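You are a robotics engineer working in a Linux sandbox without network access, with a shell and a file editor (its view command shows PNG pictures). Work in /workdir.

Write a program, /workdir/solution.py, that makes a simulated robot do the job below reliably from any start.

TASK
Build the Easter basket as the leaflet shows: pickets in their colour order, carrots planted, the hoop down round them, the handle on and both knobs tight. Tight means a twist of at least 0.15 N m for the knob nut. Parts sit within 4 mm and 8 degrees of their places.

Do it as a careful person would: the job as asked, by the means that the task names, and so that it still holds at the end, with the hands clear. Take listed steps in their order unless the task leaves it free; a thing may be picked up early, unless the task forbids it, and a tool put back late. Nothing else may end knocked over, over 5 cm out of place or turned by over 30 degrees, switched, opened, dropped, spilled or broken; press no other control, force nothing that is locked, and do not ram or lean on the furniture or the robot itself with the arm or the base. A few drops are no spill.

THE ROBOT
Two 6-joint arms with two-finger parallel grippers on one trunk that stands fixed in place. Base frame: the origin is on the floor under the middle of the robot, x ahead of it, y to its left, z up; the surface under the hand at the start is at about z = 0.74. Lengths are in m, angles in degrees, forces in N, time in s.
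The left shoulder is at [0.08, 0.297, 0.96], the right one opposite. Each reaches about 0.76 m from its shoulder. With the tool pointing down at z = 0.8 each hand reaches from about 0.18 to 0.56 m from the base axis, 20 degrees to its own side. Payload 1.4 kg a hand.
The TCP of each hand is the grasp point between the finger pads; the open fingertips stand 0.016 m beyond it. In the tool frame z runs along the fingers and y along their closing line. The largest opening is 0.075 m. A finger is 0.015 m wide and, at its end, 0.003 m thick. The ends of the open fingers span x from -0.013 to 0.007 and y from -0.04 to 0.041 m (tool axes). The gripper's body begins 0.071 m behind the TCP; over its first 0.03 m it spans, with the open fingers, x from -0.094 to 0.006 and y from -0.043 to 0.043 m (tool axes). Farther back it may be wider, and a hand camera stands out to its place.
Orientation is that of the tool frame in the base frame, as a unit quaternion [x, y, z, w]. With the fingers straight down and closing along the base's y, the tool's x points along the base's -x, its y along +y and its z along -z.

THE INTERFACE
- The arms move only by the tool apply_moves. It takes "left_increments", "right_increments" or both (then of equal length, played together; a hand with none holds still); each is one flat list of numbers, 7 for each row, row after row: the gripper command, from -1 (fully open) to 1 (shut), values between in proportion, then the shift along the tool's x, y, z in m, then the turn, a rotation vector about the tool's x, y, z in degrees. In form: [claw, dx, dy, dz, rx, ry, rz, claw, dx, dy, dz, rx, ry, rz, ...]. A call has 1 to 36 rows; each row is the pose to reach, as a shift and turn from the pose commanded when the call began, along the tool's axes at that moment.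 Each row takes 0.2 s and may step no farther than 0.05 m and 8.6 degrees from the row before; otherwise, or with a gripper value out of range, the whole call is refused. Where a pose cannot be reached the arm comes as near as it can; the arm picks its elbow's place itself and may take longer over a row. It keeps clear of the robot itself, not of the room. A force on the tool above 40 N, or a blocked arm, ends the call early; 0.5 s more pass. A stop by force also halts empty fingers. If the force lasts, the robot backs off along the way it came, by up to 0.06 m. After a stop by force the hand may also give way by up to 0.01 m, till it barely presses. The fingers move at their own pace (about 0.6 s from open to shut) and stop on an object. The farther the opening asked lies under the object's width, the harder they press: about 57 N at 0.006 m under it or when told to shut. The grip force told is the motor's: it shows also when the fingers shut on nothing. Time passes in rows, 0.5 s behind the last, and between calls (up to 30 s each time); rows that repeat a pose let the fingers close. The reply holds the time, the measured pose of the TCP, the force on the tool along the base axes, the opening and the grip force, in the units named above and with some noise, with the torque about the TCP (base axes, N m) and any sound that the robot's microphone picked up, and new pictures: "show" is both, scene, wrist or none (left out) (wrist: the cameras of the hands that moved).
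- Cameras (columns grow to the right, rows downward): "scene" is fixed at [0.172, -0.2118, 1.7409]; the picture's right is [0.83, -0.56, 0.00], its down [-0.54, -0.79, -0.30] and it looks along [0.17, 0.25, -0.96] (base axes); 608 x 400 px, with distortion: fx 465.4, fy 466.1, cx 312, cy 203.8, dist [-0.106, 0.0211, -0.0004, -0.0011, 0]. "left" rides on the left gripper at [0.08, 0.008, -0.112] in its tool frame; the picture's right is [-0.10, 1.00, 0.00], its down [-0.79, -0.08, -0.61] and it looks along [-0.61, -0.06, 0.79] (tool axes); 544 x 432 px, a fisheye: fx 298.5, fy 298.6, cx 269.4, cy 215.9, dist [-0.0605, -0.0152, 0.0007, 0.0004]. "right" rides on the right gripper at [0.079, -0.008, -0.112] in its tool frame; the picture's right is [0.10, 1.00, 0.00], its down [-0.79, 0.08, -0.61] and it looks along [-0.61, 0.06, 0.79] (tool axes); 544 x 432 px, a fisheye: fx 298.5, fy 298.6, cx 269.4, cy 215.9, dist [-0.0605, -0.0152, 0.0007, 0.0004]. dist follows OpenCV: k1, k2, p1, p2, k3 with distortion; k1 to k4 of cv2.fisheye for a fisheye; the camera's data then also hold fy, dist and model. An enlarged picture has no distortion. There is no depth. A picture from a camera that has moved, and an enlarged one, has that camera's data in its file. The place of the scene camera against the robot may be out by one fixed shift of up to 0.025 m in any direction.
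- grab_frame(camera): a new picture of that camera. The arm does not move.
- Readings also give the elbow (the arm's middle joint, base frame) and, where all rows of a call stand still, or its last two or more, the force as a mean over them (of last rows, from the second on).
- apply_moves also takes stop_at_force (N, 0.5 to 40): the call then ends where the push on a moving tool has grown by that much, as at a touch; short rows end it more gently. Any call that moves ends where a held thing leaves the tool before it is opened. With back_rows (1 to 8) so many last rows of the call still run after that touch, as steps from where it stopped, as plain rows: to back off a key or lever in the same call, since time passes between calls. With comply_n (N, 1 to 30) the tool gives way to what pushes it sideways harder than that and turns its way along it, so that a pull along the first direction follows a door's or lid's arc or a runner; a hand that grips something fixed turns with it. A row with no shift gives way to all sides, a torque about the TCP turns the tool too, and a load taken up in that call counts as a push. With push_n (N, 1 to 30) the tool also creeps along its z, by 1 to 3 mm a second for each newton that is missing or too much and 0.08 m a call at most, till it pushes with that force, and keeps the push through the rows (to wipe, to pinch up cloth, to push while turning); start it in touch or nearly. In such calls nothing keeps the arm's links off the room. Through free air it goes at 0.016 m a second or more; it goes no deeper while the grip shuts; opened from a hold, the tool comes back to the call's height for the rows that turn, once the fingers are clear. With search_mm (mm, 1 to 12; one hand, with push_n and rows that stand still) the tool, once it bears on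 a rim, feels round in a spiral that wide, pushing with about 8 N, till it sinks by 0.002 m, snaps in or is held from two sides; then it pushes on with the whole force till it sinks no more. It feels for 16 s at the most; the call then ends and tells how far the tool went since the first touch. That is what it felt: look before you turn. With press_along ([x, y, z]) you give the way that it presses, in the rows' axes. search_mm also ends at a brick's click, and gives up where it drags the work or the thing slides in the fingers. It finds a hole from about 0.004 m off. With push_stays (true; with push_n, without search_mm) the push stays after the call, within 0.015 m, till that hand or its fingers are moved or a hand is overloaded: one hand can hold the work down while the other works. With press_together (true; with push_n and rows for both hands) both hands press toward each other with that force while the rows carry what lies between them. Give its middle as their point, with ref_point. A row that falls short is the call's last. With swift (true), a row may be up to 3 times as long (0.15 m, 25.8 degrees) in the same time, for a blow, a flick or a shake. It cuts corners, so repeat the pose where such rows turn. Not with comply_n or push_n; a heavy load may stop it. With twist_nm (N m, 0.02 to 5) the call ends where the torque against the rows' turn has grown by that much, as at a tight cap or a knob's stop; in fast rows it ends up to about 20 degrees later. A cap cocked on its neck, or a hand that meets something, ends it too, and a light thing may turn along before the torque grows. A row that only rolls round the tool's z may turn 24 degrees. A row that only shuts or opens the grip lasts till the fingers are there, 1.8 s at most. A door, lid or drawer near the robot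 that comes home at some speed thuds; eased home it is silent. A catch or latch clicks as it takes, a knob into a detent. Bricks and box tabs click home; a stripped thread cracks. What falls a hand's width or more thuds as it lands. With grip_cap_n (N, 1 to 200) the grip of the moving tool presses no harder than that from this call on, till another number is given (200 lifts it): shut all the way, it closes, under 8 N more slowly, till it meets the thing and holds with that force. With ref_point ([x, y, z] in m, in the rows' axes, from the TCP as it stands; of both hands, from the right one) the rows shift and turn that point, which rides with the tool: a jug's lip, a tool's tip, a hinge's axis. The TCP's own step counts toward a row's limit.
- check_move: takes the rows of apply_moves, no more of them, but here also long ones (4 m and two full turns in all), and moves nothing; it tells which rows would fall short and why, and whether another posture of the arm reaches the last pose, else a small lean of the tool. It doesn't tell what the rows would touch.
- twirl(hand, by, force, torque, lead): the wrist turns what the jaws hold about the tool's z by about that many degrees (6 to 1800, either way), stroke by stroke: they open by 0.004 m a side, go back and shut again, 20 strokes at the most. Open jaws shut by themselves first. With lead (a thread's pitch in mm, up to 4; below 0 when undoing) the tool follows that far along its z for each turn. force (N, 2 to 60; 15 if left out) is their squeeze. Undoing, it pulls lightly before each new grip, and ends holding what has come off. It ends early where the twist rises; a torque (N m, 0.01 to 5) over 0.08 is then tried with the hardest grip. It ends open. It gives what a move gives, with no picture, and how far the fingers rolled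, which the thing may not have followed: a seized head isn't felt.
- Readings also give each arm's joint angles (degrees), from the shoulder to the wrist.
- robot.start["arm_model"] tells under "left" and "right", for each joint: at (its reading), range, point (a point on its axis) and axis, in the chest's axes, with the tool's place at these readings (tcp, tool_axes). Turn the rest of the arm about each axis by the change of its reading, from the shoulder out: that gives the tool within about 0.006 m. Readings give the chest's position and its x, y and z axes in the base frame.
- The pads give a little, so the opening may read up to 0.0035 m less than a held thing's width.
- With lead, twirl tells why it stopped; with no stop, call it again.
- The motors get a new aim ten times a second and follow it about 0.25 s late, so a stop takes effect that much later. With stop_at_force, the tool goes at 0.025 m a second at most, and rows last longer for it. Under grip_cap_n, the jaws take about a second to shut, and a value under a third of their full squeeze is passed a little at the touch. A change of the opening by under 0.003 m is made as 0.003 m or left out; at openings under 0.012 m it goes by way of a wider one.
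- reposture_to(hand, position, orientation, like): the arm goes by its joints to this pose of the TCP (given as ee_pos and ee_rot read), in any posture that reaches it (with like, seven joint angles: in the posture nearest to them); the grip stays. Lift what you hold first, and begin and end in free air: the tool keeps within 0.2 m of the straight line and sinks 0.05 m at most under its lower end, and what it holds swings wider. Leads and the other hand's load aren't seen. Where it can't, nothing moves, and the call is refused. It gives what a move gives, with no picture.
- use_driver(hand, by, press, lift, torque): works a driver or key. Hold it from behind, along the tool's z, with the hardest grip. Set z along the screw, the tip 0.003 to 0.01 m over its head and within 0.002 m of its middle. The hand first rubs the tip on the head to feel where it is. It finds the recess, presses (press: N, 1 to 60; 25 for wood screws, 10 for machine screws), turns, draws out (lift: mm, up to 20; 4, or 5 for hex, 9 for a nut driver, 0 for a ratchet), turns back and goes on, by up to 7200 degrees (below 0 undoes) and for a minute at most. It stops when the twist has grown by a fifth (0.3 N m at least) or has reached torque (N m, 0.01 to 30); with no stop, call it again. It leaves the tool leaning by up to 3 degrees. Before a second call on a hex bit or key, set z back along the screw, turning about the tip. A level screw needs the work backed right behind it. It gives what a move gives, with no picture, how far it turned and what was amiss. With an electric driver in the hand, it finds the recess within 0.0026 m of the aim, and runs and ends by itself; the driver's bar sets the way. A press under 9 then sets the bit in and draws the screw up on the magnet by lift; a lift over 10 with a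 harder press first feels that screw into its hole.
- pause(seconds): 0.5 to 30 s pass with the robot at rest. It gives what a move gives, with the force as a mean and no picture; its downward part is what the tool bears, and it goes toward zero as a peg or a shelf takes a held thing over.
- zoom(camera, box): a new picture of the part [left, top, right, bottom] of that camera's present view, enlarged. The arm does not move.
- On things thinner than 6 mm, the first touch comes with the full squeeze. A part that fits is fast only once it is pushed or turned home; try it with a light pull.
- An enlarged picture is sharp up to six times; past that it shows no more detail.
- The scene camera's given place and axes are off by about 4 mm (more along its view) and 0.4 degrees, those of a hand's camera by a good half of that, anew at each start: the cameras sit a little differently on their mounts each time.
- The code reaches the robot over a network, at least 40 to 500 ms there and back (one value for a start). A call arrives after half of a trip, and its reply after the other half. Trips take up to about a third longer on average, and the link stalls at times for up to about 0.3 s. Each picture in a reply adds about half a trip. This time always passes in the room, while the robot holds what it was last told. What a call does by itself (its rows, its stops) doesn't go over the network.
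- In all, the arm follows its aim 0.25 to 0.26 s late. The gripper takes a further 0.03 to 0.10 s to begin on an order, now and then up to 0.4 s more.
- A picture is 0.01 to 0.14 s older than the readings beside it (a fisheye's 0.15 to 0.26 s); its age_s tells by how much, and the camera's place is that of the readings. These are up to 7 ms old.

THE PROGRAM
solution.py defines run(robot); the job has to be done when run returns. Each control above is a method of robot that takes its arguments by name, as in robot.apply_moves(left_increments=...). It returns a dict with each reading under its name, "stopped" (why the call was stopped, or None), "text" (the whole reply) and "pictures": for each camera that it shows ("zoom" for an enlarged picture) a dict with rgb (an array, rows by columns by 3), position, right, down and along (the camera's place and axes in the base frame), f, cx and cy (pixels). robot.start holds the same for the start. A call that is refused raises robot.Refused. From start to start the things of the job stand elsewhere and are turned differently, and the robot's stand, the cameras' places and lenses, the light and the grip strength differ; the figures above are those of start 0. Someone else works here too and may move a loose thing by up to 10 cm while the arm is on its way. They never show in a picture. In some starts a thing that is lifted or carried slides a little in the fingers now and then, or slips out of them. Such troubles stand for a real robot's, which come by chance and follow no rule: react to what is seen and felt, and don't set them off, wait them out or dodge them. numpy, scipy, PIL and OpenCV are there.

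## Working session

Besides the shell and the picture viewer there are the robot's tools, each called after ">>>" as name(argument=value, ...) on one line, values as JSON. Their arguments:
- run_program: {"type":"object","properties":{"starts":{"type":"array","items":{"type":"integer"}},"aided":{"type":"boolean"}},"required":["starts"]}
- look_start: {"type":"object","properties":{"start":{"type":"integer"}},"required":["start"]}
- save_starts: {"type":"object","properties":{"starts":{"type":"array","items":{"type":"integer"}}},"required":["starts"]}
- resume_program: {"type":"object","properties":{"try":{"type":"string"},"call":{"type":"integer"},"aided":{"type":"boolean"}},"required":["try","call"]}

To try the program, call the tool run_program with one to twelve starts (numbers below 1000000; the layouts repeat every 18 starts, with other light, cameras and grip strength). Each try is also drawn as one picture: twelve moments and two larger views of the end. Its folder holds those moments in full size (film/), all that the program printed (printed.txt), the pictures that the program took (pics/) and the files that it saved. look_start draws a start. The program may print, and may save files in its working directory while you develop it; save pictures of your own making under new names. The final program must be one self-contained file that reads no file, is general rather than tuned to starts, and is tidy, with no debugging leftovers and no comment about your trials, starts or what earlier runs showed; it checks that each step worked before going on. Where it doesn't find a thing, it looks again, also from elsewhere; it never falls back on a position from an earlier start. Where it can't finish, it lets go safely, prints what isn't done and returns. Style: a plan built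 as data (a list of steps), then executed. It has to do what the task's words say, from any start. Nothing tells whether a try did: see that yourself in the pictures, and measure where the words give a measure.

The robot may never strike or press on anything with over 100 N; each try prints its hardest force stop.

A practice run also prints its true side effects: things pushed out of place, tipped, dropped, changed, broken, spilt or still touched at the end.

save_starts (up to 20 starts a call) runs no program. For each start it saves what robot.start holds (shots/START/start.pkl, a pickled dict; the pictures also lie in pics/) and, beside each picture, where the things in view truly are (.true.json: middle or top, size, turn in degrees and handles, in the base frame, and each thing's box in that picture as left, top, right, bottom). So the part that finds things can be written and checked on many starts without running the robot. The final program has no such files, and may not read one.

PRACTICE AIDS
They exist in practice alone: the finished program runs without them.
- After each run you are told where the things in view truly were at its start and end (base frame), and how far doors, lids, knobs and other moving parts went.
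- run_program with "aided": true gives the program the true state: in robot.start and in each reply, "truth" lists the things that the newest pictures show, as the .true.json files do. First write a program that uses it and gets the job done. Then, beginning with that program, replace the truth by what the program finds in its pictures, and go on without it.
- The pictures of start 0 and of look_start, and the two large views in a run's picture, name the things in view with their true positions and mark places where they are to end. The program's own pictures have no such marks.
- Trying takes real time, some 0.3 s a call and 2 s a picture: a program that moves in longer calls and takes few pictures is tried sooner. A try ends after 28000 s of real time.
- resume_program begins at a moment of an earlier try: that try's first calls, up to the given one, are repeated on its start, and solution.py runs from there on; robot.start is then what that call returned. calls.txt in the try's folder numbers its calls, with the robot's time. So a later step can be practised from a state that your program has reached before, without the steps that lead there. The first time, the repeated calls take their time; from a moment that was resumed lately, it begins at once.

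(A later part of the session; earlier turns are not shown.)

```bash
cd /workdir && cat src/g_cell.py src/i_job.py
```

```text
# ---------------------------------------------------------------- looking

SMALL = 0.12


class Cell:
    """The robot, its cameras and the things before it."""

    def __init__(self, robot):
        self.robot, self.belief, self.things, self.kinds = robot, Belief(), [], kinds()
        self.hands = {name: Hand(self, name, robot.start) for name in HANDS}
        self.lenses = {name: Lens(picture) for name, picture in robot.start["pictures"].items()}
        self.balance = {name: table_tone(picture) for name, picture in robot.start["pictures"].items()}
        self.mounts = {name: inverse(told_pose(robot.start, name)) @ self.lenses[name].told for name in HANDS}
        self.cameras = {name: Node(self.belief, self.mounts[name], doubt(2.2, 0.25), self.hands[name]) for name in HANDS}
        self.cameras["scene"] = Node(self.belief, self.lenses["scene"].told, doubt(15, 0.5))
        self.trunk, self.backdrop = self.add("trunk"), self.add("backdrop")
        self.trunk.at, self.trunk.found, self.ground = at_mm(-10, 0, 5), True, np.zeros((0, 2))

    def add(self, kind):
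        self.things.append(Thing(self.belief, self.kinds[kind]))
        return self.things[-1]

    def call(self, method, **arguments):
        try:
            reply = getattr(self.robot, method)(**arguments)
        except self.robot.Refused as refusal:
            raise Trouble(f"{method} was refused: {refusal}") from None
        for name, hand in self.hands.items():
            if name + "_force" in reply:
                hand.read(reply)
        return reply

    def riders(self, node):
        return [thing for thing in self.things if thing.rides_on(node)]

    def scenery(self, without):
        """Surface points of all things, less one and what rides on it."""
        return np.vstack([carry(t.pose(), t.shape.skin) for t in self.things
                          if t.found and t is not without and not t.rides_on(without)])

    def cloud(self, hand):
        """Surface points of all that stands in this hand's way."""
        return np.vstack([self.scenery(hand)] + [other.skin() for other in self.hands.values() if other is not hand])

    def note_ground(self, *things):
        """Where a part of the kit has stood is free table; the leaflet stands behind all of that."""
        self.ground = np.vstack([self.ground] + [t.corners()[:, :2] for t in things])
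        self.backdrop.at, self.backdrop.found = shift(self.ground[:, 0].max() + 18 * MM, 0, TABLE), True

    def view(self, camera, points=None):
        """A new picture, enlarged on these points of the room if any are given."""
        if points is None:
            picture = self.call("grab_frame", camera=camera)["pictures"][camera]
        else:
            lens = self.lenses[camera]
            pixels = lens.project(carry(inverse(self.cameras[camera].pose()), points))
            half = np.clip(np.ptp(pixels, axis=0).max() / 2 + 10, 46, 150)
            middle = np.clip((pixels.min(0) + pixels.max(0)) / 2, half, lens.size - half)
            picture = self.call("zoom", camera=camera, box=[int(v) for v in (*middle - half, *middle + half)])["pictures"]["zoom"]
        view = View(camera, picture, self.balance[camera])
        if camera in self.hands:
            self.hands[camera].moved_to(joints_for(camera, view.told @ inverse(self.mounts[camera])))
        return view

    def screens(self, camera, node):
        """The things that may hide a node from a camera at that pose."""
        return [(t.shape, inverse(node.pose() if t.rides_on(node) else camera) @ t.pose(), t.rides_on(node))
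                for t in self.things if (t.found or t.rides_on(node)) and t not in (node, self.backdrop)]

    def fit(self, view, node, shape, spread):
        camera = self.cameras[view.camera].pose()
        hands = [(hand_shape(round(h.width)), inverse(camera) @ h.pose(), False) for h in self.hands.values() if h is not node]
        return track(view, shape, inverse(camera) @ node.pose(), spread + doubt(0.15, 0.1), self.screens(camera, node) + hands)

    def accept(self, view, node, fit):
        """Learn from a fit; but not how a round thing is turned, and hardly how a standing carrot slants or how far
        a small thing in the fingers is from the camera."""
        floor = doubt(0.08, (0.06, 0.06, 1000 if node in self.things and node.kind.round else 0.06))
        if node.name == "carrot" and node.seat:
            floor = floor + doubt_at(at_mm(z=-75), 0.3, (8, 8, 0))
        if node.parent is self.hands.get(view.camera, self) and node.shape.size < SMALL:
            sight = unit(inverse(fit.place)[:3, 3])
            vague = np.array([np.r_[sight * 15 * MM, 0, 0, 0], np.r_[0, 0, 0, np.cross(sight, (0, 0, 10 * DEG))]])
            floor = floor + vague.T @ vague
        soften = np.linalg.inv(np.eye(6) + fit.information @ floor)
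        self.belief.learn(self.cameras[view.camera], node, fit.place, soften @ fit.information, soften @ fit.pull)

    def measure(self, view, thing):
        """Learn a thing's pose from a view. False if it is not about where it is believed, None if it is out of sight."""
        expected, spread = self.belief.expect(self.cameras[view.camera], thing)
        fit = self.fit(view, thing, thing.shape, spread)
        if fit.count < (15 if fit.seen > 0.1 else 40) or np.trace(spread[:3, :3]) > (thing.shape.size / 2) ** 2:
            return None
        if fit.share < 0.85:
            wider = self.fit(view, thing, thing.shape, spread + thing.unrest())
            fit = wider if wider.share > fit.share + 0.06 and wider.count > 0.6 * fit.count else fit
        on_posts = thing.seat is not None and thing.shape.size > SMALL
        if fit.fair < 0.7 - 0.12 * min(thing.false_alarms + on_posts, 2):
            votes = [self.measure(view, rider) for rider in self.riders(thing) if rider.found]
            return None if votes.count(True) > votes.count(False) + 1 else False
        if fit.share < 0.45:
            return None
        if fit.surprise(expected, spread + doubt(0.15, 0.1), thing.unrest()) > 14:
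            in_other_hand = isinstance(thing.parent, Arm) and thing.parent.name != view.camera
            if fit.count < (100 if on_posts else 35) or in_other_hand and fit.share < 0.92:
                return None
            thing.loosen(thing.unrest())
        self.accept(view, thing, fit)
        return True

    def measure_fingers(self, view):
        hand = self.hands[view.camera]
        fit = self.fit(view, hand, hand_shape(round(hand.width)), self.belief.expect(self.cameras[view.camera], hand)[1])
        if fit.share > 0.7:
            self.accept(view, hand, fit)

    def overlaps(self, thing):
        """Whether the thing is believed to be where another one is."""
        body = Body([(thing.shape, np.eye(4))])
        others = [carry(t.pose(), t.shape.skin) for t in self.things
                  if t.found and t not in (thing, self.backdrop, self.trunk, thing.parent) and not t.rides_on(thing)]
        twins = [t for t in self.things if t.found and t is not thing and t.kind is thing.kind]
        return (any(np.linalg.norm(t.middle() - thing.middle()) < 12 * MM for t in twins)
                or bool(others) and body.clearance(thing.pose(), np.vstack(others), floor=0) < -6 * MM)

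    def spot(self, view, thing, allowed, rests, seats=()):
        """Look for a thing all over a view: on the table, and in these seats or part of the way into them."""
        def suppose(seat, at):
            if seat:
                thing.put(seat.host, at, doubt((0.4, 0.4, 3 if at[2, 3] > seat.at[2, 3] else 0), 0))
                thing.loosen(thing.unrest())
            else:
                thing.put(None, at, doubt_at(pose(at[:3, :3]), (60, 60, 0.2), (0.05, 0.05, 30)))
            thing.seat = seat
            return self.belief.expect(camera, thing)

        camera, best, before = self.cameras[view.camera], (0.74, None), thing.pose()
        guesses = [(None, max(at @ thing.kind.variants, key=lambda turned: (turned * before)[:3, :3].sum()))
                   for at in likely_poses(view, camera.pose(), thing.kind, rests, allowed)]
        guesses += [(seat, seat.at @ at_mm(z=z)) for seat in seats if seat.host.found for z in np.arange(0, max(seat.levels), 6)]
        for seat, at in guesses:
            expected, spread = suppose(seat, at)
            fit = self.fit(view, thing, thing.shape, spread if seat else doubt_at(pose(at[:3, :3]), (4, 4, 6), (1.5, 1.5, 4)))
            merit = fit.share * min(1, 0.5 + fit.seen) + 0.04 * bool(seat) - 0.02 * bool(seat and at[2, 3] > seat.at[2, 3])
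            if (fit.count >= 25 and merit > best[0] and not self.overlaps(thing)
                    and fit.surprise(expected, spread, doubt(100, 30)) < 30):
                best = merit, fit, seat, at
        thing.put(None, before, np.zeros((6, 6)))
        if best[1]:
            suppose(*best[2:])
            self.accept(view, thing, best[1])
            thing.found = True
        return thing.found


# ---------------------------------------------------------------- the work

class Lost(Trouble):
    """A thing is not where it was believed to be."""

    def __init__(self, thing):
        super().__init__(f"the {thing.name} is not where it was")
        thing.found = False


SEATED = doubt((0.4, 0.4, 0.4), (1.5, 1.5, 1.0))
LOOKOUTS = ((0.30, 0.23, 0, -5), (0.30, 0.04, -15, -5), (0.42, 0.12, -10, 12))
SPARE_LOOKOUTS = ((0.36, 0.30, -60, 10), (0.34, -0.02, 30, 10), (0.45, 0.2, -90, 20), (0.27, 0.12, -70, 0))
KIT_AREA = (abs(AREA - (0.42, -0.04)) < (0.29, 0.42)).all(-1)


class Finder:
    """Finds the things of the kit, at first and whenever one has got away."""

    def __init__(self, robot):
        self.cell = cell = Cell(robot)
        self.hands = list(cell.hands.values())
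        self.loose = [cell.add(kind) for kind in ("base", "picket rack", "carrot rack", "hoop", "handle", "knob nut", "knob nut")]
        self.base, self.picket_rack, self.carrot_rack = self.loose[:3]
        self.pickets = [cell.add(colour + " picket") for colour in COLOURS * 2]
        self.carrots = [cell.add("carrot") for _ in RACK_HOLES]
        self.rack_slots = [Seat(self.picket_rack, at, [12.7]) for at in RACK_SLOTS]
        self.rack_holes = [Seat(self.carrot_rack, at, [12.7]) for at in RACK_HOLES]
        self.goals = []
        for thing, seat in zip(self.pickets + self.carrots, self.rack_slots + self.rack_holes):
            self.settle(thing, seat)

    @staticmethod
    def settle(thing, seat, offset=np.eye(4)):
        thing.put(seat.host, seat.at @ offset, SEATED)
        thing.seat = seat

    def partner(self, hand):
        return self.hands[hand is self.hands[0]]

    def rise(self, hand):
        """Straight up, till the hand and what it holds are above the whole kit."""
        low = carry(hand.pose(), hand.body().corners)[:, 2].min()
        for height in np.diff(np.linspace(0, max(TABLE + 0.2 - low, 0), 3)):
            if height > 5 * MM:
                hand.glide(hand.raised(hand.pose(), height), 12 * MM)

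    def scene_views(self, middles, size):
        for hand in self.hands:
            self.rise(hand)
            hand.park()
        for middle in middles:
            yield self.cell.view("scene", np.r_[middle[:2], TABLE] + ring(size / 2, 0))

    def lookout_views(self, lookouts, hands):
        for hand in hands:
            for x, y, yaw, tilt in lookouts:
                tool = shift(x, y * hand.side, 0.97) @ grasp_frame(yaw * hand.side, tilt)
                try:
                    hand.travel(hand.raised(tool, 0.07 * bool(hand.held())), None if hand.held() else 75)
                except Trouble:
                    continue
                yield self.wide_view(hand)
            hand.park()

    def wide_view(self, hand):
        view = self.cell.view(hand.name)
        if not hand.held():
            self.cell.measure_fingers(view)
        return view

    def colours_in(self, view):
        """How much of each colour a view shows at the top of each picket in the rack."""
        back = inverse(self.cell.cameras[view.camera].pose())
        tops = np.array([carry(back @ seat.pose(), block((-6, 0, 6), (0,), (68, 74, 80)) * MM) for seat in self.rack_slots])
        return np.array([(sampled(view.painted(c), view.project(tops)) * view.shows(tops)).mean(1) for c in COLOURS * 2])

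    def survey(self):
        """Find everything, and let both arms learn their errors from it."""
        cell, colours = self.cell, np.zeros((8, 8))
        views = itertools.chain(self.scene_views([(0.42, y) for y in (0.15, -0.03, -0.21)], 0.5),
                                self.lookout_views(LOOKOUTS, self.hands[::-1]), [None],
                                self.lookout_views(SPARE_LOOKOUTS, self.hands))
        for view in views:
            order = linear_sum_assignment(-colours)[1]
            if view is None and all(t.found for t in self.loose) and colours[range(8), order].min() > 0.7:
                break
            for thing in sorted(self.loose, key=lambda t: not t.found) if view else ():
                if thing.found:
                    cell.measure(view, thing)
                elif cell.spot(view, thing, KIT_AREA, thing.kind.rests[:1]):
                    for rider in cell.things:
                        rider.found |= rider.rides_on(thing)
            if view and self.picket_rack.found:
                colours += self.colours_in(view)
        for hand in self.hands:
            hand.park()
        missing = [t.name for t in self.loose if not t.found]
        if missing:
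            raise Trouble("not found: " + ", ".join(missing))
        for picket, slot in zip(self.pickets, order):
            self.settle(picket, self.rack_slots[slot])
        cell.note_ground(*self.loose)

    def free_seats(self, thing):
        """The empty slots or holes that the thing would go into."""
        family = next((group for group in (self.pickets, self.carrots) if thing in group), [thing])
        seats = self.rack_slots if thing in self.pickets else self.rack_holes if thing in self.carrots else []
        seats = seats + [goal for goal in self.goals if goal.kind in [t.kind for t in family]]
        return [seat for seat in seats if self.occupant(seat) in (None, thing)]

    def occupant(self, seat):
        return next((thing for thing in self.cell.things if thing.seat is seat), None)

    def near_views(self, point):
        for hand in self.hands:
            if np.linalg.norm((hand.pose()[:3, 3] - point)[:2]) < 0.25:
                self.rise(hand)
                yield self.wide_view(hand)

    def locate(self, thing):
        """Find a thing again that is not where it was."""
        cell, last = self.cell, thing.middle()
        thing.put(None, thing.pose(), np.zeros((6, 6)))
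        allowed = np.linalg.norm(AREA - last[:2], axis=-1) < 0.3
        hands = sorted(self.hands, key=lambda hand: -hand.side * last[1])
        for view in itertools.chain(self.near_views(last), self.scene_views([last], 0.36),
                                    self.lookout_views(LOOKOUTS + SPARE_LOOKOUTS, hands)):
            self.measure_all(view)
            if cell.spot(view, thing, allowed, thing.kind.rests, self.free_seats(thing)):
                thing.false_alarms += np.linalg.norm(thing.middle() - last) < 5 * MM
                if thing in self.loose and not thing.seat:
                    cell.note_ground(thing)
                return
        raise Trouble(f"the {thing.name} is nowhere to be seen")

    def measure_all(self, view, first=()):
        """Measure these things and then all that stand on the table; returns what came of the first."""
        seen = [self.cell.measure(view, thing) for thing in first]
        for thing in self.loose:
            if thing.found and thing.parent is None and thing not in first:
                self.cell.measure(view, thing)
        return seen

    def call_witness(self, worker, marks, keep_out=np.zeros((0, 3))):
        """Bring the idle hand to where its camera sees the marks from another side; None if there is no such place."""
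        hand = self.partner(worker)
        if hand.held():
            return None
        middle, cloud, options = marks.mean(0), np.vstack([self.cell.cloud(hand), keep_out]), []
        things = cKDTree(self.cell.cloud(worker))
        first = unit((middle - self.cell.cameras[worker.name].pose()[:3, 3]) * (1, 1, 0))
        for yaw, dip, distance in itertools.product(range(0, 360, 15), (15, 25, 35, 45), (0.25, 0.3, 0.35, 0.42)):
            sight = (about("z", yaw) @ about("y", dip))[:3, 0]
            eye, frame = middle - distance * sight, grasp_frame(yaw, 68 - dip)
            tool = shift(*eye) @ frame @ shift(*-self.cell.mounts[hand.name][:3, 3])
            options.append((abs(sight @ first) + dip / 80 + 2 * distance, eye, tool))
        slack = hand.slack(np.array([tool for _, _, tool in options]))
        for _, eye, tool in sorted(itertools.compress(options, slack > 4), key=lambda option: option[0]):
            rays = np.linspace(marks + (eye - marks) * 0.12, middle + (eye - middle) * 0.5, 30).reshape(-1, 3)
            if (hand.room(open_hand(75), tool, cloud, 50 * MM) > 45 * MM and things.query(rays)[0].min() > 12 * MM
                    and worker.room(open_hand(round(worker.width)), worker.pose(), rays) > 5 * MM):
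                with contextlib.suppress(Trouble):
                    hand.travel(tool, 75)
                    return hand
        return None

    def look(self, hand, *things, marks=None):
        """Measure things with a hand's camera, enlarged on the marks if there are any. Raises if one is gone."""
        things, seen = [thing for thing in things if thing], [None]
        if marks is not None:
            view = self.cell.view(hand.name, marks)
            seen = [self.cell.measure(view, thing) for thing in things]
        if marks is None or False in seen:
            seen = self.measure_all(self.wide_view(hand), things)
        if False in seen:
            raise Lost(things[seen.index(False)])
        return all(seen)
```

```bash
cd /workdir && sed -n 118,181p src/b_parts.py; sed -n 1,75p src/c_sight.py; cat src/k_build.py src/z_main.py
```

```text
        self.open, self.shut, self.approach = width + spare, self.width - 3 if squash else 0, approach
        self.slack = width + 1.5 if squash else 0
        self.holding = self.width - 3.5, width + 3 + 4 * rough


class Kind:
    """A sort of thing: its shape, the turns that leave it the same, how it comes to lie and how it is held."""

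    def __init__(self, name, shape, turns, rests=(), grasps=()):
        self.name, self.shape, self.grasps = name, shape, list(grasps)
        self.paint = shape.solids[0].paint
        self.variants = np.array([about("z", a) for a in np.arange(turns) * 360 / turns])
        self.round = turns > 2
        self.rests = [self.grounded(rest) for rest in (np.eye(4), *rests)]
        for grasp in self.grasps:
            x, y, z = carry(inverse(grasp.at), shape.skin).T / MM
            grasp.approach = max(grasp.approach, 30 - z[(abs(x + 3) < 12) & (abs(y) < 20)].min())

    def grounded(self, rest):
        """Turned like that, with its middle over the origin and its lowest point at height 0."""
        x, y, _ = carry(rest, self.shape.middle)
        return shift(-x, -y, -carry(rest, self.shape.corners)[:, 2].min()) @ rest


CARROT_TOP_GRASPS = [Grasp((0, 0, z), grasp_frame(0, t), 4, 22.5, abs(t - 10) / 40 + (z - 72) / 6, squash=1, spare=8, approach=50)
                     for z in (72, 77) for t in range(-30, 60, 10)]


def handle_grasps():
    """From above, a little from the side, and by the flat faces."""
    by_edges = [Grasp((0, 0, 30), grasp_frame(0, t, roll), 8, 18, t / 20 + abs(roll) / 8, rough=roll != 0)
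                for roll in (-20, 0, 20) for t in range(0, 50, 10 if roll else 5)]
    return by_edges + [Grasp((0, 0, 30), grasp_frame(0, t, roll), 13, 8, 3 + abs(t) / 30, rough=True)
                       for roll in (-90, 90) for t in range(-15, 50, 15)]


def handle_hooks(end, side):
    """The shut fingers, reaching over the foot at that end of the handle to behind that side of it."""
    return [Grasp((end * POST_X, side * (14.5 + roll / 6), 4), about("x", side * roll) @ grasp_frame(yaw, t), 0, 0,
                  roll / 30 + t / 30, spare=0) for roll in (30, 40, 50) for yaw in (0, 180) for t in (0, 10, 20, 30)]


def kinds():
    tilts = range(0, 50, 5)
    by_faces = [Grasp((0, 0, 77), grasp_frame(0, t), 10, 5, abs(t - 8) / 25) for t in range(-15, 50, 5)]
    by_edges = [Grasp((0, 0, 60), grasp_frame(90, t), 8, 25, abs(t - 10) / 30, rough=True) for t in tilts]
    by_edges += [Grasp((0, 0, 60), grasp_frame(90, t), past, 25, 2, rough=True) for t, past in ((-90, 1.5), (-55, -2), (-45, -3.5), (65, 0.5), (90, 1.5))]
    made = [Kind(colour + " picket", picket_shape(colour), 2, [about("x", 90)], by_faces + by_edges) for colour in COLOURS]
    made += [
        Kind("carrot", carrot_shape(), 24, [about("x", 83)],
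             [Grasp((0, 0, 68), grasp_frame(0, t), 6, 22.5, abs(t - 10) / 40, squash=9, spare=9.5) for t in range(-50, 75, 10)]),
        Kind("hoop", hoop_shape(), 2, [],
             [Grasp((0, 49.25, 7), grasp_frame(yaw, t), 4 - t / 12, 4.5, t / 20) for yaw in (0, 180) for t in tilts]),
        Kind("handle", handle_shape(), 2, [about("x", 90)], handle_grasps()),
        Kind("knob nut", nut_shape(), 24, [about("x", 90), about("x", 180)],
             [Grasp((0, 0, 10), grasp_frame(0, t), 6.5 - t / 15, 27, abs(t - 5) / 20) for t in range(-45, 60, 5)]),
        Kind("base", base_shape(), 2, [],
             [Grasp((x, 0, 118), grasp_frame(side + askew, t), 10, 10.4, t / 30 + abs(askew) / 60, rough=abs(askew) > 30)
              for x in (-POST_X, POST_X) for side in (90, 270) for askew in range(-90, 90, 15) for t in range(0, 60, 10)]),
        Kind("picket rack", rack_shape(170, 100), 2),
        Kind("carrot rack", rack_shape(160, 48), 2),
        Kind("trunk", trunk_shape(), 1),
        Kind("backdrop", backdrop_shape(), 1)]
    return {kind.name: kind for kind in made}


# ---------------------------------------------------------------- pictures

# A paint is a stretch in (log red/green, log blue/green) against the table's, its spread, and a range of log brightness.
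PAINTS = {
    "wood": ((0.21, -0.28), (0.30, -0.42), 0.04, (-0.6, 1.1)),
    "brass": ((0.16, -0.35), (0.28, -0.80), 0.07, (-0.9, 1.2)),
    "rack": ((0.22, -0.06), (0.40, -0.30), 0.04, (-1.4, 0.2)),
    "carrot": ((0.44, -0.16), (0.72, -0.70), 0.06, (-1.2, 0.9)),
    "green": ((-0.35, -0.40), (-0.62, -0.55), 0.13, (-1.4, 0.8)),
    "blue": ((-0.32, 0.26), (-0.48, 0.42), 0.09, (-0.9, 1.0)),
    "yellow": ((0.14, -0.75), (0.26, -1.35), 0.08, (-0.9, 1.0)),
    "pink": ((0.40, 0.22), (0.53, 0.12), 0.065, (-0.9, 1.0)),
    "lilac": ((0.20, 0.42), (0.29, 0.31), 0.06, (-0.9, 1.0)),
    "white": ((0.01, 0.01), (0.09, -0.08), 0.035, (-0.2, 2.0)),
    "finger": ((0.0, 0.06), (0.12, -0.08), 0.07, (-2.5, -0.3)),
}
DIRECTIONS = 12


def tones(rgb):
    light = np.log(rgb + 6.0)
    return np.stack([light[..., 0] - light[..., 1], light[..., 2] - light[..., 1], light.mean(-1)], -1)


def misfit(tone, paint, shade=0.0):
    """How many spreads a tone lies from a paint; shade admits faces that are that much darker."""
    (u, v), (u1, v1), spread, (dark, bright) = PAINTS[paint]
    x, y, light = tone[..., 0] - u, tone[..., 1] - v, tone[..., 2]
    part = np.clip((x * (u1 - u) + y * (v1 - v)) / ((u1 - u) ** 2 + (v1 - v) ** 2), 0, 1)
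    light = np.maximum(dark - shade - light, 0) + np.maximum(light - bright, 0)
    return np.sqrt(((x - part * (u1 - u)) ** 2 + (y - part * (v1 - v)) ** 2) / spread ** 2 + (light / 0.1) ** 2)


def sampled(image, pixels):
    flat = pixels.astype(np.float32).reshape(-1, pixels.shape[-2], 2)
    out = cv2.remap(image, flat, None, cv2.INTER_LINEAR, borderMode=cv2.BORDER_REPLICATE)
    return out.reshape(pixels.shape[:-1] + image.shape[2:])


class Lens:
    def __init__(self, picture):
        self.focal = np.array([picture["f"], picture.get("fy", picture["f"])], float)
        self.centre = np.array([picture["cx"], picture["cy"]], float)
        self.model, self.dist = picture.get("model"), picture.get("dist")
        self.size = np.array(picture["rgb"].shape[1::-1])
        u, _, v = np.linalg.svd(np.array([picture["right"], picture["down"], picture["along"]]).T)
        self.told = pose(u @ v, picture["position"])

    def project(self, points):
        x, y, z, k = points[..., 0], points[..., 1], points[..., 2], self.dist
        if self.model == "fisheye":
            r = np.hypot(x, y) + 1e-12
            angle = np.minimum(np.arctan2(r, z), 1.3)
            a2 = angle * angle
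            scale = angle * (1 + a2 * (k[0] + a2 * (k[1] + a2 * (k[2] + a2 * k[3])))) / r
            u, v = x * scale, y * scale
        else:
            u, v = x / np.maximum(z, 1e-3), y / np.maximum(z, 1e-3)
            if self.model:
                r2 = np.minimum(u * u + v * v, 2.0)
                scale = 1 + r2 * (k[0] + r2 * (k[1] + r2 * k[4]))
                u, v = (u * scale + 2 * k[2] * u * v + k[3] * (r2 + 2 * u * u),
                        v * scale + k[2] * (r2 + 2 * v * v) + 2 * k[3] * u * v)
        return np.stack([u, v], -1) * self.focal + self.centre

    def shows(self, points, border=3):
        pixels = self.project(points)
        inside = ((pixels > border) & (pixels < self.size - 1 - border)).all(-1)
        return inside & (points[..., 2] > 0.53 * np.linalg.norm(points, axis=-1))


class View(Lens):
    def __init__(self, camera, picture, balance):


# ---------------------------------------------------------------- the plan

Step = collections.namedtuple("Step", "title parts seat action finish fetch prepare last_move",
                              defaults=("place", None, None, None, False))
PATIENCE, BOTHER = 8, 1.5
SUNK, INTO_HOLE = PLATE - HOLE_DEPTH, {"levels": [HOLE_DEPTH]}
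OVER_POSTS = {"marks": [(-POST_X, 0, 0), (POST_X, 0, 0)], "over_post": True}
NUT_SEAT = POST_TOP + HANDLE_FOOT

PLAN = [
    Step("far row of pickets", [(f"{c} picket", (x, ROW_Y, SUNK)) for c, x in zip(COLOURS[::-1], SLOT_X)], INTO_HOLE),
    Step("outer carrots", [("carrot", (x, 0, SUNK)) for x in HOLE_X[::2]], INTO_HOLE, finish="stand_up"),
    Step("middle carrot", [("carrot", (HOLE_X[1], 0, SUNK))], INTO_HOLE, finish="stand_up"),
    Step("near row of pickets", [(f"{c} picket", (x, -ROW_Y, SUNK)) for c, x in zip(COLOURS, SLOT_X)], INTO_HOLE),
    Step("hoop", [("hoop", (0, 0, SHOULDER))], {"levels": [STUD_TOP - SHOULDER, POST_TOP - SHOULDER], "release": 27.0, **OVER_POSTS},
         prepare="straighten_pickets"),
    Step("handle", [("handle", (0, 0, POST_TOP))], {"levels": [STUD_TOP - POST_TOP], **OVER_POSTS},
         fetch="draw_out", prepare="straighten_carrots", last_move=True),
    Step("knobs", [("knob nut", (x, 0, NUT_SEAT)) for x in (-POST_X, POST_X)],
         {"levels": [STUD_TOP - NUT_SEAT], "release": 6.0, "over_post": True, "spin": 75}, "screw_on", "tighten"),
]


class Builder(Handler):
    """Works through the plan."""

    def __init__(self, robot, plan):
        super().__init__(robot)
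        self.plan, self.fitted, self.tables, self.ready_for, self.troubles = plan, {}, {}, None, 0
        self.seats = [[Seat(self.base, at_mm(*at), kind=self.cell.kinds[kind], **step.seat) for kind, at in step.parts]
                      for step in plan]
        self.goals = sum(self.seats, [])

    def spare(self, goal):
        return [t for t in self.cell.things if t.kind is goal.kind and t not in self.fitted.values()]

    def handicaps(self, goal):
        """The better grasps for a goal, and how narrow each is there once the rest of that step is done."""
        if goal not in self.tables:
            k = next(k for k, goals in enumerate(self.seats) if goal in goals)
            others = [carry(other.at, other.kind.shape.skin) for other in sum(self.seats[:k + 1], []) if other is not goal]
            cloud, place = np.vstack([self.base.shape.skin, *others]), at_mm(z=goal.release) @ goal.at
            grasps = [g for g in goal.kind.grasps if g.cost < 1.6 and not g.rough][::2 if goal.spin else 1]
            variants = goal.kind.variants[::3 if goal.spin else 1]
            table = np.array([[narrowness(Body.clearance, cloud, place, goal, g, v) for v in variants] for g in grasps])
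            table = table if goal.kind.round else np.minimum(table, 2)
            usable = np.isfinite(table).any(0)
            self.tables[goal] = grasps, variants[usable], table[:, usable]
        return self.tables[goal]

    def awkwardness(self, poses, goals):
        """How ill the base at each of these poses would suit the worst of these goals."""
        worst = np.zeros(len(poses))
        for goal in goals:
            if goal not in self.fitted:
                grasps, variants, table = self.handicaps(goal)
                now = [Seat(None, t.pose()) for t in self.spare(goal)]
                then = [Seat(None, at @ goal.at, goal.levels, goal.release, spin=2 * goal.spin) for at in poses]
                costs = []
                for hand in self.hands:
                    taking = reach_costs(hand, now, grasps, goal.kind.variants).min((0, 2))
                    taking = np.minimum(taking, 5 if self.spare(goal)[0] in self.loose else 9) - [g.cost for g in grasps]
                    costs.append((taking + (reach_costs(hand, then, grasps, variants) + table).min(2)).min(1))
                worst = np.maximum(worst, np.min(costs, 0))
        return worst

    def rehearse(self, at, steps):
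        """By how much the rest of these steps would be harder than easy, were the base at that pose."""
        trial = copy.deepcopy(self, {id(x): x for x in (self.cell.robot, self.tables, *self.cell.kinds.values())})
        trial.base.put(None, at, SEATED)
        excess = 0.0
        for k in steps:
            while trial.todo(k):
                cost, goal, thing = trial.next_part(trial.todo(k))
                trial.settle(thing, goal)
                trial.fitted[goal], excess = thing, excess + np.clip(cost - 3, 0, 30)
        return excess

    def station(self, k):
        """The pose in which the base suits step k best, with an eye to the later steps and to the bother of moving it."""
        base, steps = self.base, range(k, len(self.plan) if self.plan[k].last_move else k + 1)

        def rough_costs(poses):
            costs = np.minimum(self.awkwardness(poses, sum(self.seats[k:steps.stop], [])), 20)
            order = np.argsort(costs)[:250]
            later = [np.minimum(self.awkwardness(poses[order], goals), 7) for goals in self.seats[steps.stop:]]
            return order, costs[order] + 0.6 * sum(later)

        stays = base.pose() @ base.kind.variants[:1 if self.cell.riders(base) else 2]
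        options = [(cost + self.rehearse(stays[i], steps), stays[i]) for i, cost in zip(*rough_costs(stays)) if not base.parent]
        poses, room = resting_places(table_room(self.cell, base), base.kind, np.eye(4), 3, range(0, 360, 15))
        poses, room, tried = poses[room > 8 * MM], room[room > 8 * MM], []
        order, costs = rough_costs(poses) if len(poses) else ([], 0)
        for cost, i in sorted(zip(costs + 4 * np.exp(-room[order] / (12 * MM)) + BOTHER, order)):
            best = min((option[0] for option in options), default=np.inf)
            if cost < best and len(tried) < 10 and all(abs(gap(at, poses[i]) * (1, 1, 0, 0, 0, 0.1)).max() > 0.02 for at in tried):
                cost += plan_moves(self.cell, base, Seat(None, poses[i]))[0]
                if cost < best:
                    tried.append(poses[i])
                    options.append((cost + self.rehearse(poses[i], steps), poses[i]))
        if not options:
            raise Trouble("no room for the base")
        return min(options, key=lambda option: option[0])[1]

    def set_up(self, k):
        """Put the base where it suits step k."""
        seat = Seat(None, self.station(k))
        if np.abs(seat.miss(self.base)).max() > 0.1:
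            self.bring(self.base, seat, self.place)
            if self.fitted:
                self.inspect()
        if self.base.pose()[:3, 0] @ seat.at[:3, 0] < 0:
            self.base.turn_round()
        self.ready_for = k

    def todo(self, k):
        return [goal for goal in self.seats[k] if goal not in self.fitted]

    def next_part(self, goals):
        """The cost, the goal and the part: what is begun first, else the farthest goal, so that no neighbour hides it."""
        pairs = [(goal, thing) for goal in goals for thing in self.spare(goal)]
        pairs = ([(goal, thing) for goal, thing in pairs if thing.parent in self.hands and not self.occupant(goal)]
                 or [(goal, thing) for goal, thing in pairs if thing.seat is goal]
                 or [(goal, thing) for goal, thing in pairs if thing.seat in self.goals] or pairs)
        last = max((goal for goal, _ in pairs), key=lambda g: np.linalg.norm(g.pose()[:3, 3] - SHOULDER_AT["left"]))
        return min(((self.moves_for(thing, goal)[0], goal, thing) for goal, thing in pairs if goal is last), key=lambda part: part[0])

    def pinned(self, goal):
        """Whether the part in this goal is held on the posts by one above it."""
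        above = [other for other in self.goals if other.over_post and other.at[2, 3] > goal.at[2, 3]]
        return goal.over_post and any(map(self.occupant, above))

    def take_stock(self):
        """After trouble: notice what has left the fingers, and find whatever has got away."""
        for hand in self.hands:
            thing = hand.held()
            if thing and not hand.holds(hand.grasp):
                thing.found = False
                thing.put(None, thing.pose(), np.zeros((6, 6)))
                self.let_go(hand, hand.grasp)
            elif thing and not thing.found:
                self.feel_for(hand, thing)
        for goal, thing in self.fitted.items():
            if self.pinned(goal) and not (thing.found and goal.has(thing)):
                self.settle(thing, goal)
                thing.found, thing.false_alarms = True, thing.false_alarms + 1
        for thing in self.loose + self.pickets + self.carrots:
            if not thing.found:
                self.locate(thing)
        self.fitted = {goal: thing for goal, thing in self.fitted.items() if goal.has(thing)}

    def clear_away(self, goals=()):
        """Put aside the parts that are in a hand or astray in the basket, unless these goals can use them."""
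        held = [hand.held() for hand in self.hands if hand.held() not in (None, self.base)]
        strays = [t for t in self.cell.things if t.seat in self.goals and t not in self.fitted.values()
                  and (t.kind is not t.seat.kind or t.seat.over_post and not t.seat.spin)]
        for thing in held + strays:
            if not any(goal.kind is thing.kind and self.occupant(goal) in (None, thing) for goal in goals):
                self.bring(thing, self.spare_place(thing), self.place)

    def draw_out(self, handle):
        """Close to the robot's trunk there is no room for the open fingers."""
        for _ in range(4):
            cramped = not handle.parent and lean_of(handle.pose()) < 10 and handle.middle()[0] < 0.26
            if not (cramped and plan_moves(self.cell, handle, Seat(None, handle.pose()))[0] > 4 and self.swing_out(handle)):
                break

    def straighten_pickets(self):
        """A picket that leans outward in its slot would catch the hoop."""
        for picket in self.pickets:
            picket.loosen(SWAY)
        self.inspect()
        for picket in self.pickets * 2:
            if self.overhang(picket) > 2.5:
                self.clear_away()
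                self.straighten(picket)

    def straighten_carrots(self):
        """Under the handle they will be out of reach."""
        for _ in range(2):
            if not any(hand.held() for hand in self.hands) and sum(self.stand_up(c, c.seat) for c in self.carrots):
                self.inspect()

    def advance(self, k):
        """Fit one more part of step k."""
        step = self.plan[k]
        self.clear_away(self.todo(k))
        if step.fetch:
            getattr(self, step.fetch)(self.spare(self.todo(k)[0])[0])
        mending = all(map(self.occupant, self.todo(k))) and self.troubles < 3 and not self.base.parent
        if self.ready_for != k and not mending and not any(hand.held() not in (None, self.base) for hand in self.hands):
            self.set_up(k)
        if step.prepare:
            getattr(self, step.prepare)()
        cost, goal, thing = self.next_part(self.todo(k))
        if cost == np.inf and thing.parent in self.hands:
            self.bring(thing, self.spare_place(thing), self.place)
            raise Trouble(f"the {thing.name} cannot be brought with the base as it stands")
        if not (goal.has(thing) or step.finish and thing.seat is goal):
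            self.bring(thing, goal, getattr(self, step.action))
        if step.finish:
            getattr(self, step.finish)(thing, goal)
        if not goal.has(thing):
            raise Trouble(f"the {thing.name} does not sit right")
        self.fitted[goal] = thing

    def inspect(self):
        """Look the basket over from both sides, and doubt each part that no view confirms."""
        verdicts = {thing: [] for thing in self.fitted.values()}
        for carrot in set(self.carrots) & set(verdicts):
            carrot.loosen(carrot.unrest() * np.repeat((0, 1), 3))
        for other in self.hands:
            hand = self.call_witness(other, carry(self.base.pose(), [(0, 0, 0.19)]))
            if hand:
                self.look(hand, self.base)
                view = self.cell.view(hand.name, self.base.corners())
                for thing, seen in verdicts.items():
                    seen.append(self.cell.measure(view, thing))
        for goal, thing in self.fitted.items():
            if (False in verdicts[thing] and True not in verdicts[thing] or not goal.has(thing)) and not self.pinned(goal):
                raise Lost(thing)

    def undone(self):
        return [k for k in range(len(self.plan)) if self.todo(k)]

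    def work(self):
        """Do the steps in their order, each checked before the next, trying again after trouble."""
        checked, record = 0, 0
        while self.troubles < PATIENCE and checked < len(self.plan):
            try:
                if not self.cell.backdrop.found:
                    self.survey()
                self.take_stock()
                k = min(self.undone(), default=len(self.plan))
                unchecked, checked = checked < k, min(checked, k)
                if unchecked:
                    self.inspect()
                    checked = k
                else:
                    self.advance(k)
                if len(self.fitted) > record:
                    self.troubles, record = 0, len(self.fitted)
            except Trouble as trouble:
                self.troubles, self.ready_for = self.troubles + 1, None
                print(f"Trying again: {trouble}.")

    def stand_back(self):
        """Put down what is held, and take the hands away."""
        for hand in self.hands:
            thing = hand.held()
            with contextlib.suppress(Trouble):
                if thing:
                    self.bring(thing, self.spare_place(thing), self.place)
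            with contextlib.suppress(Trouble):
                if hand.held():
                    hand.glide(shift(z=TABLE - thing.corners()[:, 2].min()) @ hand.pose(), stop_at_force=8)
            with contextlib.suppress(Trouble):
                if hand.held():
                    thing.put(None, thing.pose(), SEATED)
                    self.let_go(hand, hand.grasp)
                hand.park()


def run(robot):
    builder = Builder(robot, PLAN)
    try:
        builder.work()
    except Exception as error:
        print(f"Stopped by {error!r}.")
    builder.stand_back()
    undone = [PLAN[k].title for k in builder.undone()]
    print(f"Not done: {', '.join(undone)}." if undone else "The basket is built.")
```

```bash
cd /workdir && cat src/j_hands.py
```

```text
PRESS = 10.0
SWAY = doubt(0, (3, 0, 0))
TIGHT_TWIST, JOINT_DRAG, TWIST_PER_DEGREE = 0.15, 0.1, 0.01
TIGHT_READING = 1.5 * TIGHT_TWIST + JOINT_DRAG


class Handler(Finder):
    """Takes things and puts them into their seats."""

    def approach(self, hand, thing, grasp, variant, upright=False):
        """Bring the open fingers round a thing, looking on the way; they lean as it does, or else as its seat does."""
        def tool(back):
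            return (thing.upright(grasp.at[2, 3]) if upright else thing.pose()) @ variant @ grasp.at @ at_mm(z=-back)

        self.partner(hand).park()
        hand.travel(tool(grasp.approach), grasp.open)
        self.look(hand, thing.parent, thing)
        if np.linalg.norm(gap(tool(0), hand.pose())[:2]) > 3 * MM:
            hand.glide(tool(grasp.approach), free=True)
            self.look(hand, thing.parent, thing)
        hand.glide(tool(18), 4 * MM, free=True)
        self.look_closely(hand, thing.parent, thing)
        hand.glide(tool(0), 4 * MM)

    def look_closely(self, hand, host, thing):
        self.look(hand, host, thing, marks=thing.corners() if thing.shape.size < SMALL else None)

    def pinch(self, hand, thing, grasp, variant):
        """Shut the fingers on a thing."""
        self.look_closely(hand, thing.parent, thing)
        tool = thing.pose() @ variant @ grasp.at
        if np.linalg.norm(gap(tool, hand.pose())[:3] * (1, 1, 0.6)) > 1.2 * MM:
            hand.glide(tool, 2 * MM)
        hand.grip(grasp.shut)
        if not hand.holds(grasp):
            raise Trouble(f"the fingers missed the {thing.name}")

    def take(self, hand, thing, grasp, variant):
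        try:
            self.approach(hand, thing, grasp, variant)
            self.pinch(hand, thing, grasp, variant)
        except Trouble:
            grasp.cost += 0.7 * thing.found
            self.withdraw(hand, grasp)
            raise
        self.hold(hand, thing, grasp, variant)

    def hold(self, hand, thing, grasp, variant):
        """The fingers have closed and centred the thing between them; lift it clear."""
        depth, host = thing.depth(), thing.parent
        off = gap(variant @ grasp.at, inverse(thing.pose()) @ hand.pose()) * (1, 0, 1, 0, 1, 0) * (not grasp.rough)
        at = inverse(nudged(grasp.at if thing.kind.round else variant @ grasp.at, off))
        thing.put(hand, at, doubt_at(at, (1, 0.2, 1 + grasp.rough), grasp.wobble))
        hand.grasp, hand.failures = grasp, 0
        if host:
            self.jostle(host)
        clear, extra = at_mm(z=depth + 14) @ hand.pose(), 0.0
        for _ in range(3):
            hand.glide(shift(z=extra) @ clear, 3 * MM)
            missing = clear[2, 3] - hand.pose()[2, 3]
            if missing < 7 * MM:
                break
            extra += missing
        self.look_closely(hand, host, thing)

    def feel_for(self, hand, thing):
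        """A thing is still in the fingers, but not as it was: measure it there anew."""
        self.rise(hand)
        view, before = self.wide_view(hand), thing.at
        for wider in (4, 16):
            thing.put(hand, before, thing.unrest() * wider + doubt(1, 2))
            if self.cell.measure(view, thing):
                break
        else:
            thing.put(hand, before, thing.unrest())
        thing.found = True

    @staticmethod
    def jostle(thing, millimetres=0.7):
        """A touch may have shifted what the thing stands on."""
        while thing.parent:
            thing = thing.parent
        thing.loosen(doubt_at(pose(thing.at[:3, :3]), (millimetres, millimetres, 0), (0, 0, 0.6 * millimetres)))

    def let_go(self, hand, grasp):
        """Open, first just enough for a soft thing to come to rest, and draw the fingers back the way they came."""
        hand.ease()
        if hand.opening < grasp.slack:
            hand.grip(grasp.slack)
        hand.grip(grasp.open)
        hand.glide(hand.raised(hand.pose() @ at_mm(z=-grasp.approach), 0), 5 * MM)

    def withdraw(self, hand, grasp):
        """Let go, if the fingers are round anything at all."""
        if hand.room(hand.body(), hand.pose(), self.cell.cloud(hand)) < 12 * MM or hand.opening < grasp.open:
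            self.let_go(hand, grasp)

    def lower(self, hand, thing, seat, variant):
        """Bring a held thing over its seat and down past every edge on the way."""
        def tool(height, aim=(0, 0, 0)):
            return at_mm(z=height) @ seat.pose() @ at_mm(*aim[:2]) @ about("z", aim[2]) @ variant @ inverse(thing.at)

        def marks(level):
            around = block((-25, 25), (-25, 25), (-12 - 70 * seat.over_post, 25))
            return carry(at_mm(z=level) @ seat.pose(), (seat.marks[:, None] + around).reshape(-1, 3) * MM)

        def watch(level):
            for onlooker in filter(None, (witness, hand)):
                self.look(onlooker, seat.host, thing, marks=marks(level))

        hand.travel(tool(seat.hover))
        self.look(hand, seat.host, thing)
        witness = seat.host and self.call_witness(hand, carry(at_mm(z=seat.levels[-1]) @ seat.pose(), seat.marks * MM),
                                                  carry(tool(0), hand_shape(round(hand.width)).skin))
        for level in seat.levels:
            blocked, drift = [], np.zeros(3)
            while len(blocked) < 21:
                aim, anew = seat.next_aim(blocked), len(blocked) % 3 == 0 or len(blocked) == 1
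                hand.glide(tool(level + (13 if anew else 8), aim - drift), 3 * MM)
                if anew:
                    watch(level)
                hand.glide(tool(level - 8, aim - drift), 4 * MM)
                self.jostle(seat.host)
                if seat.spin:
                    watch(level)
                miss = seat.miss(thing)
                if miss.height < max(level - 3.5, seat.release + 1.5):
                    break
                blocked.append(np.array([miss.x, miss.y, miss.turn]))
                drift += np.clip(blocked[-1] - aim, -1, 1) * (0.4, 0.4, 0.4 * (len(seat.marks) > 1))
                thing.loosen(thing.unrest() / 100)
            else:
                hand.glide(tool(seat.hover), 3 * MM)
                raise Trouble(f"the {thing.name} does not go down")
        for push in (3, 4, 6):
            if not seat.spin:
                hand.glide(tool(seat.release - push * (seat.release == 0)), 2 * MM)
            if seat.miss(thing).height < seat.release + seat.leeway:
                return
            thing.loosen(thing.unrest() / 10)
            watch(seat.release)
        hand.glide(tool(seat.hover), 3 * MM)
        raise Trouble(f"the {thing.name} stops short of its seat")

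    def place(self, hand, thing, seat, variant):
        self.lower(hand, thing, seat, variant)
        if seat.host:
            self.settle(thing, seat, variant)
        else:
            miss = seat.at @ variant @ inverse(thing.pose())
            at = spun(seat.at @ variant, seat.at[:3, 3], yaw_of(miss))
            at[:2, 3] = thing.pose()[:2, 3]
            thing.put(None, at, doubt_at(pose(at[:3, :3]), (5, 5, 0.2), (0.05, 0.05, 3)))
        self.let_go(hand, hand.grasp)
        self.look(hand, seat.host, thing)
        if seat.host and not seat.has(thing):
            raise Lost(thing)

    def screw_on(self, hand, nut, seat, variant):
        """Set a nut on its stud and give it a first turn."""
        self.lower(hand, nut, seat, variant)
        self.settle(nut, seat, at_mm(z=seat.release))
        try:
            self.partner(hand).park()
            self.stroke(hand, nut, seat.spin)
        finally:
            self.let_go(hand, hand.grasp)

    def stroke(self, hand, nut, degrees):
        """Turn a gripped nut, pressing down so that the basket stays put. Returns the turn made and the twist felt."""
        start, done, twist = hand.pose(), 0.0, 0.0
        axis = carry(start, carry(inverse(start), nut.middle()) * (1, 0, 1))
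        while done < degrees and twist < TIGHT_READING:
            free = (nut.seat.miss(nut).height - 1.5) / PITCH * 360
            step = min(degrees - done, max(free, np.clip((TIGHT_READING + 0.03 - twist) / TWIST_PER_DEGREE, 5, 24)))
            angles = np.r_[np.linspace(done, done + step, int(step / 7) + 2)[1:], [done + step] * 2]
            hand.sweep([spun(start, axis, a) for a in angles], press=PRESS)
            done, twist = done + step, hand.moment[2]
            nut.at = nut.at @ at_mm(z=-step / 360 * PITCH)
        nut.loosen(doubt((0, 0, 0.15), 0))
        self.jostle(nut, 2.5)
        return done, twist

    def tighten(self, nut, seat):
        """Screw a nut down stroke by stroke, till it resists with the twist that is asked for."""
        ways = [(*plan_touch(self.cell, nut, nut.kind.grasps, spin), spin) for spin in (165, 135, 105, 75, 45)]
        _, hand, grasp, variant, spin = min(ways, key=lambda way: way[0] + 700 / way[-1])
        if not hand:
            raise Trouble("no way to turn the knob nut")
        try:
            self.approach(hand, nut, grasp, variant)
            for _ in range(int(9 * 360 / spin)):
                self.pinch(hand, nut, grasp, variant)
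                done, twist = self.stroke(hand, nut, spin)
                if twist >= TIGHT_READING:
                    return
                hand.ease()
                hand.grip(grasp.open)
                self.look_closely(hand, seat.host, nut)
                hand.sweep([nut.pose() @ about("z", -a) @ variant @ grasp.at for a in np.r_[np.arange(done - 15, 0, -15), 0, 0]], swift=True)
            raise Trouble("the knob nut does not get tight")
        finally:
            self.withdraw(hand, grasp)

    def overhang(self, picket):
        """How far (mm) the tip of a planted picket may lie outward of upright."""
        place, spread = self.cell.belief.expect(self.base, picket)
        tip = at_mm(z=PICKET_LENGTH)
        sideways = seen_from(tip)[1]
        return (abs((place @ tip)[1, 3]) + 2 * np.sqrt(sideways @ spread @ sideways)) / MM - ROW_Y

    def straighten(self, thing):
        """Set a planted thing upright: a carrot by a light pinch, a picket by a push with the outer one of the open fingers."""
        seat, soft = thing.seat, thing in self.carrots
        _, hand, grasp, variant = plan_touch(self.cell, thing, CARROT_TOP_GRASPS if soft else [g for g in thing.kind.grasps if not g.rough])
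        if hand:
            inward = at_mm(y=-np.sign(seat.at[1, 3]) * ((grasp.open - grasp.width) / 2 + 0.5))
            try:
                self.approach(hand, thing, grasp, variant, upright=True)
                for _ in range(1 + soft):
                    with contextlib.suppress(Stopped):
                        if soft:
                            hand.grip(grasp.shut)
                        hand.glide(seat.pose() @ inward @ variant @ grasp.at, 1.5 * MM)
            finally:
                self.withdraw(hand, grasp)
            self.settle(thing, seat)
            thing.loosen(SWAY)
            self.look_closely(hand, seat.host, thing)

    def stand_up(self, carrot, seat):
        """Straighten a carrot that has tipped in its hole; returns whether it had."""
        tipped = seat.miss(carrot).lean > 3.5 or not seat.has(carrot)
        if tipped:
            self.straighten(carrot)
        return tipped

    def swing_out(self, handle):
        """Hook the foot of the handle that is nearer to the robot, and swing it outward. Returns whether there was room."""
        now, room = handle.pose(), table_room(self.cell, handle)
        end, side = np.where(now[0, :2] > 0, -1, 1)
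        for angle in (24, 18, 12):
            goal = Seat(None, spun(now, carry(now, (-end * POST_X * MM, 0, 0)), end * side * angle), lift=0)
            leading = carry(goal.at, np.linspace((0, -side * 9, 0), (end * 92, -side * 9, 0), 8) * MM)
            moves = room[cell_of(leading)].min() > 6 * MM and plan_moves(self.cell, handle, goal, hooks=handle_hooks(end, side))[1]
            if moves:
                _, hand, hook, variant = moves[0]
                try:
                    self.approach(hand, handle, hook, variant)
                    hand.glide(goal.at @ hook.at @ at_mm(z=3), 4 * MM)
                    handle.put(None, goal.at, 2 * handle.unrest())
                finally:
                    self.withdraw(hand, hook)
                self.look(hand, handle)
                return True
        return False

    def stops(self, thing, goal):
        """Where the thing might be put down on its way, to be taken anew."""
        seats = [seat for seat in self.free_seats(thing) if seat is not goal and seat is not thing.seat]
        room, rng = table_room(self.cell, thing), np.random.default_rng(0)
        for rest in thing.kind.rests[thing in self.pickets + self.carrots:]:
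            poses, left = resting_places(room, thing.kind, rest, 5, range(0, 360, 30))
            seats += [Seat(None, at) for at in rng.permutation(poses[left > 18 * MM])[:60]]
        return seats

    def spare_place(self, thing):
        """Where a thing can be put aside: in its rack, or else nearby on the table."""
        seats = [seat for seat in self.stops(thing, None) if seat not in self.goals]
        for seat in sorted(seats, key=lambda seat: np.linalg.norm(seat.pose()[:3, 3] - thing.middle()) - bool(seat.host)):
            if plan_moves(self.cell, thing, seat)[1]:
                return seat
        raise Trouble(f"no room for the {thing.name}")

    def moves_for(self, thing, goal):
        cost, moves = plan_moves(self.cell, thing, goal)
        if cost < 12 + 2 * (thing.parent in self.hands) or moves and thing is self.base:
            return cost, moves
        return plan_moves(self.cell, thing, goal, self.stops(thing, goal))

    def bring(self, thing, goal, finish):
        """Take the thing and carry it to its goal, by way of stops if need be; `finish` puts it there."""
        for _ in range(8):
            moves = self.moves_for(thing, goal)[1]
            if not moves:
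                raise Trouble(f"no way to bring the {thing.name}")
            seat, hand, grasp, variant = moves[thing.parent in self.hands]
            if thing.parent is not hand:
                self.take(hand, thing, grasp, variant)
            elif seat is goal:
                hand.failures += 1
                return finish(hand, thing, seat, variant)
            else:
                seat.failures += 1
                self.place(hand, thing, seat, variant)
                seat.failures -= 1
        raise Trouble(f"the {thing.name} does not get to its place")
```

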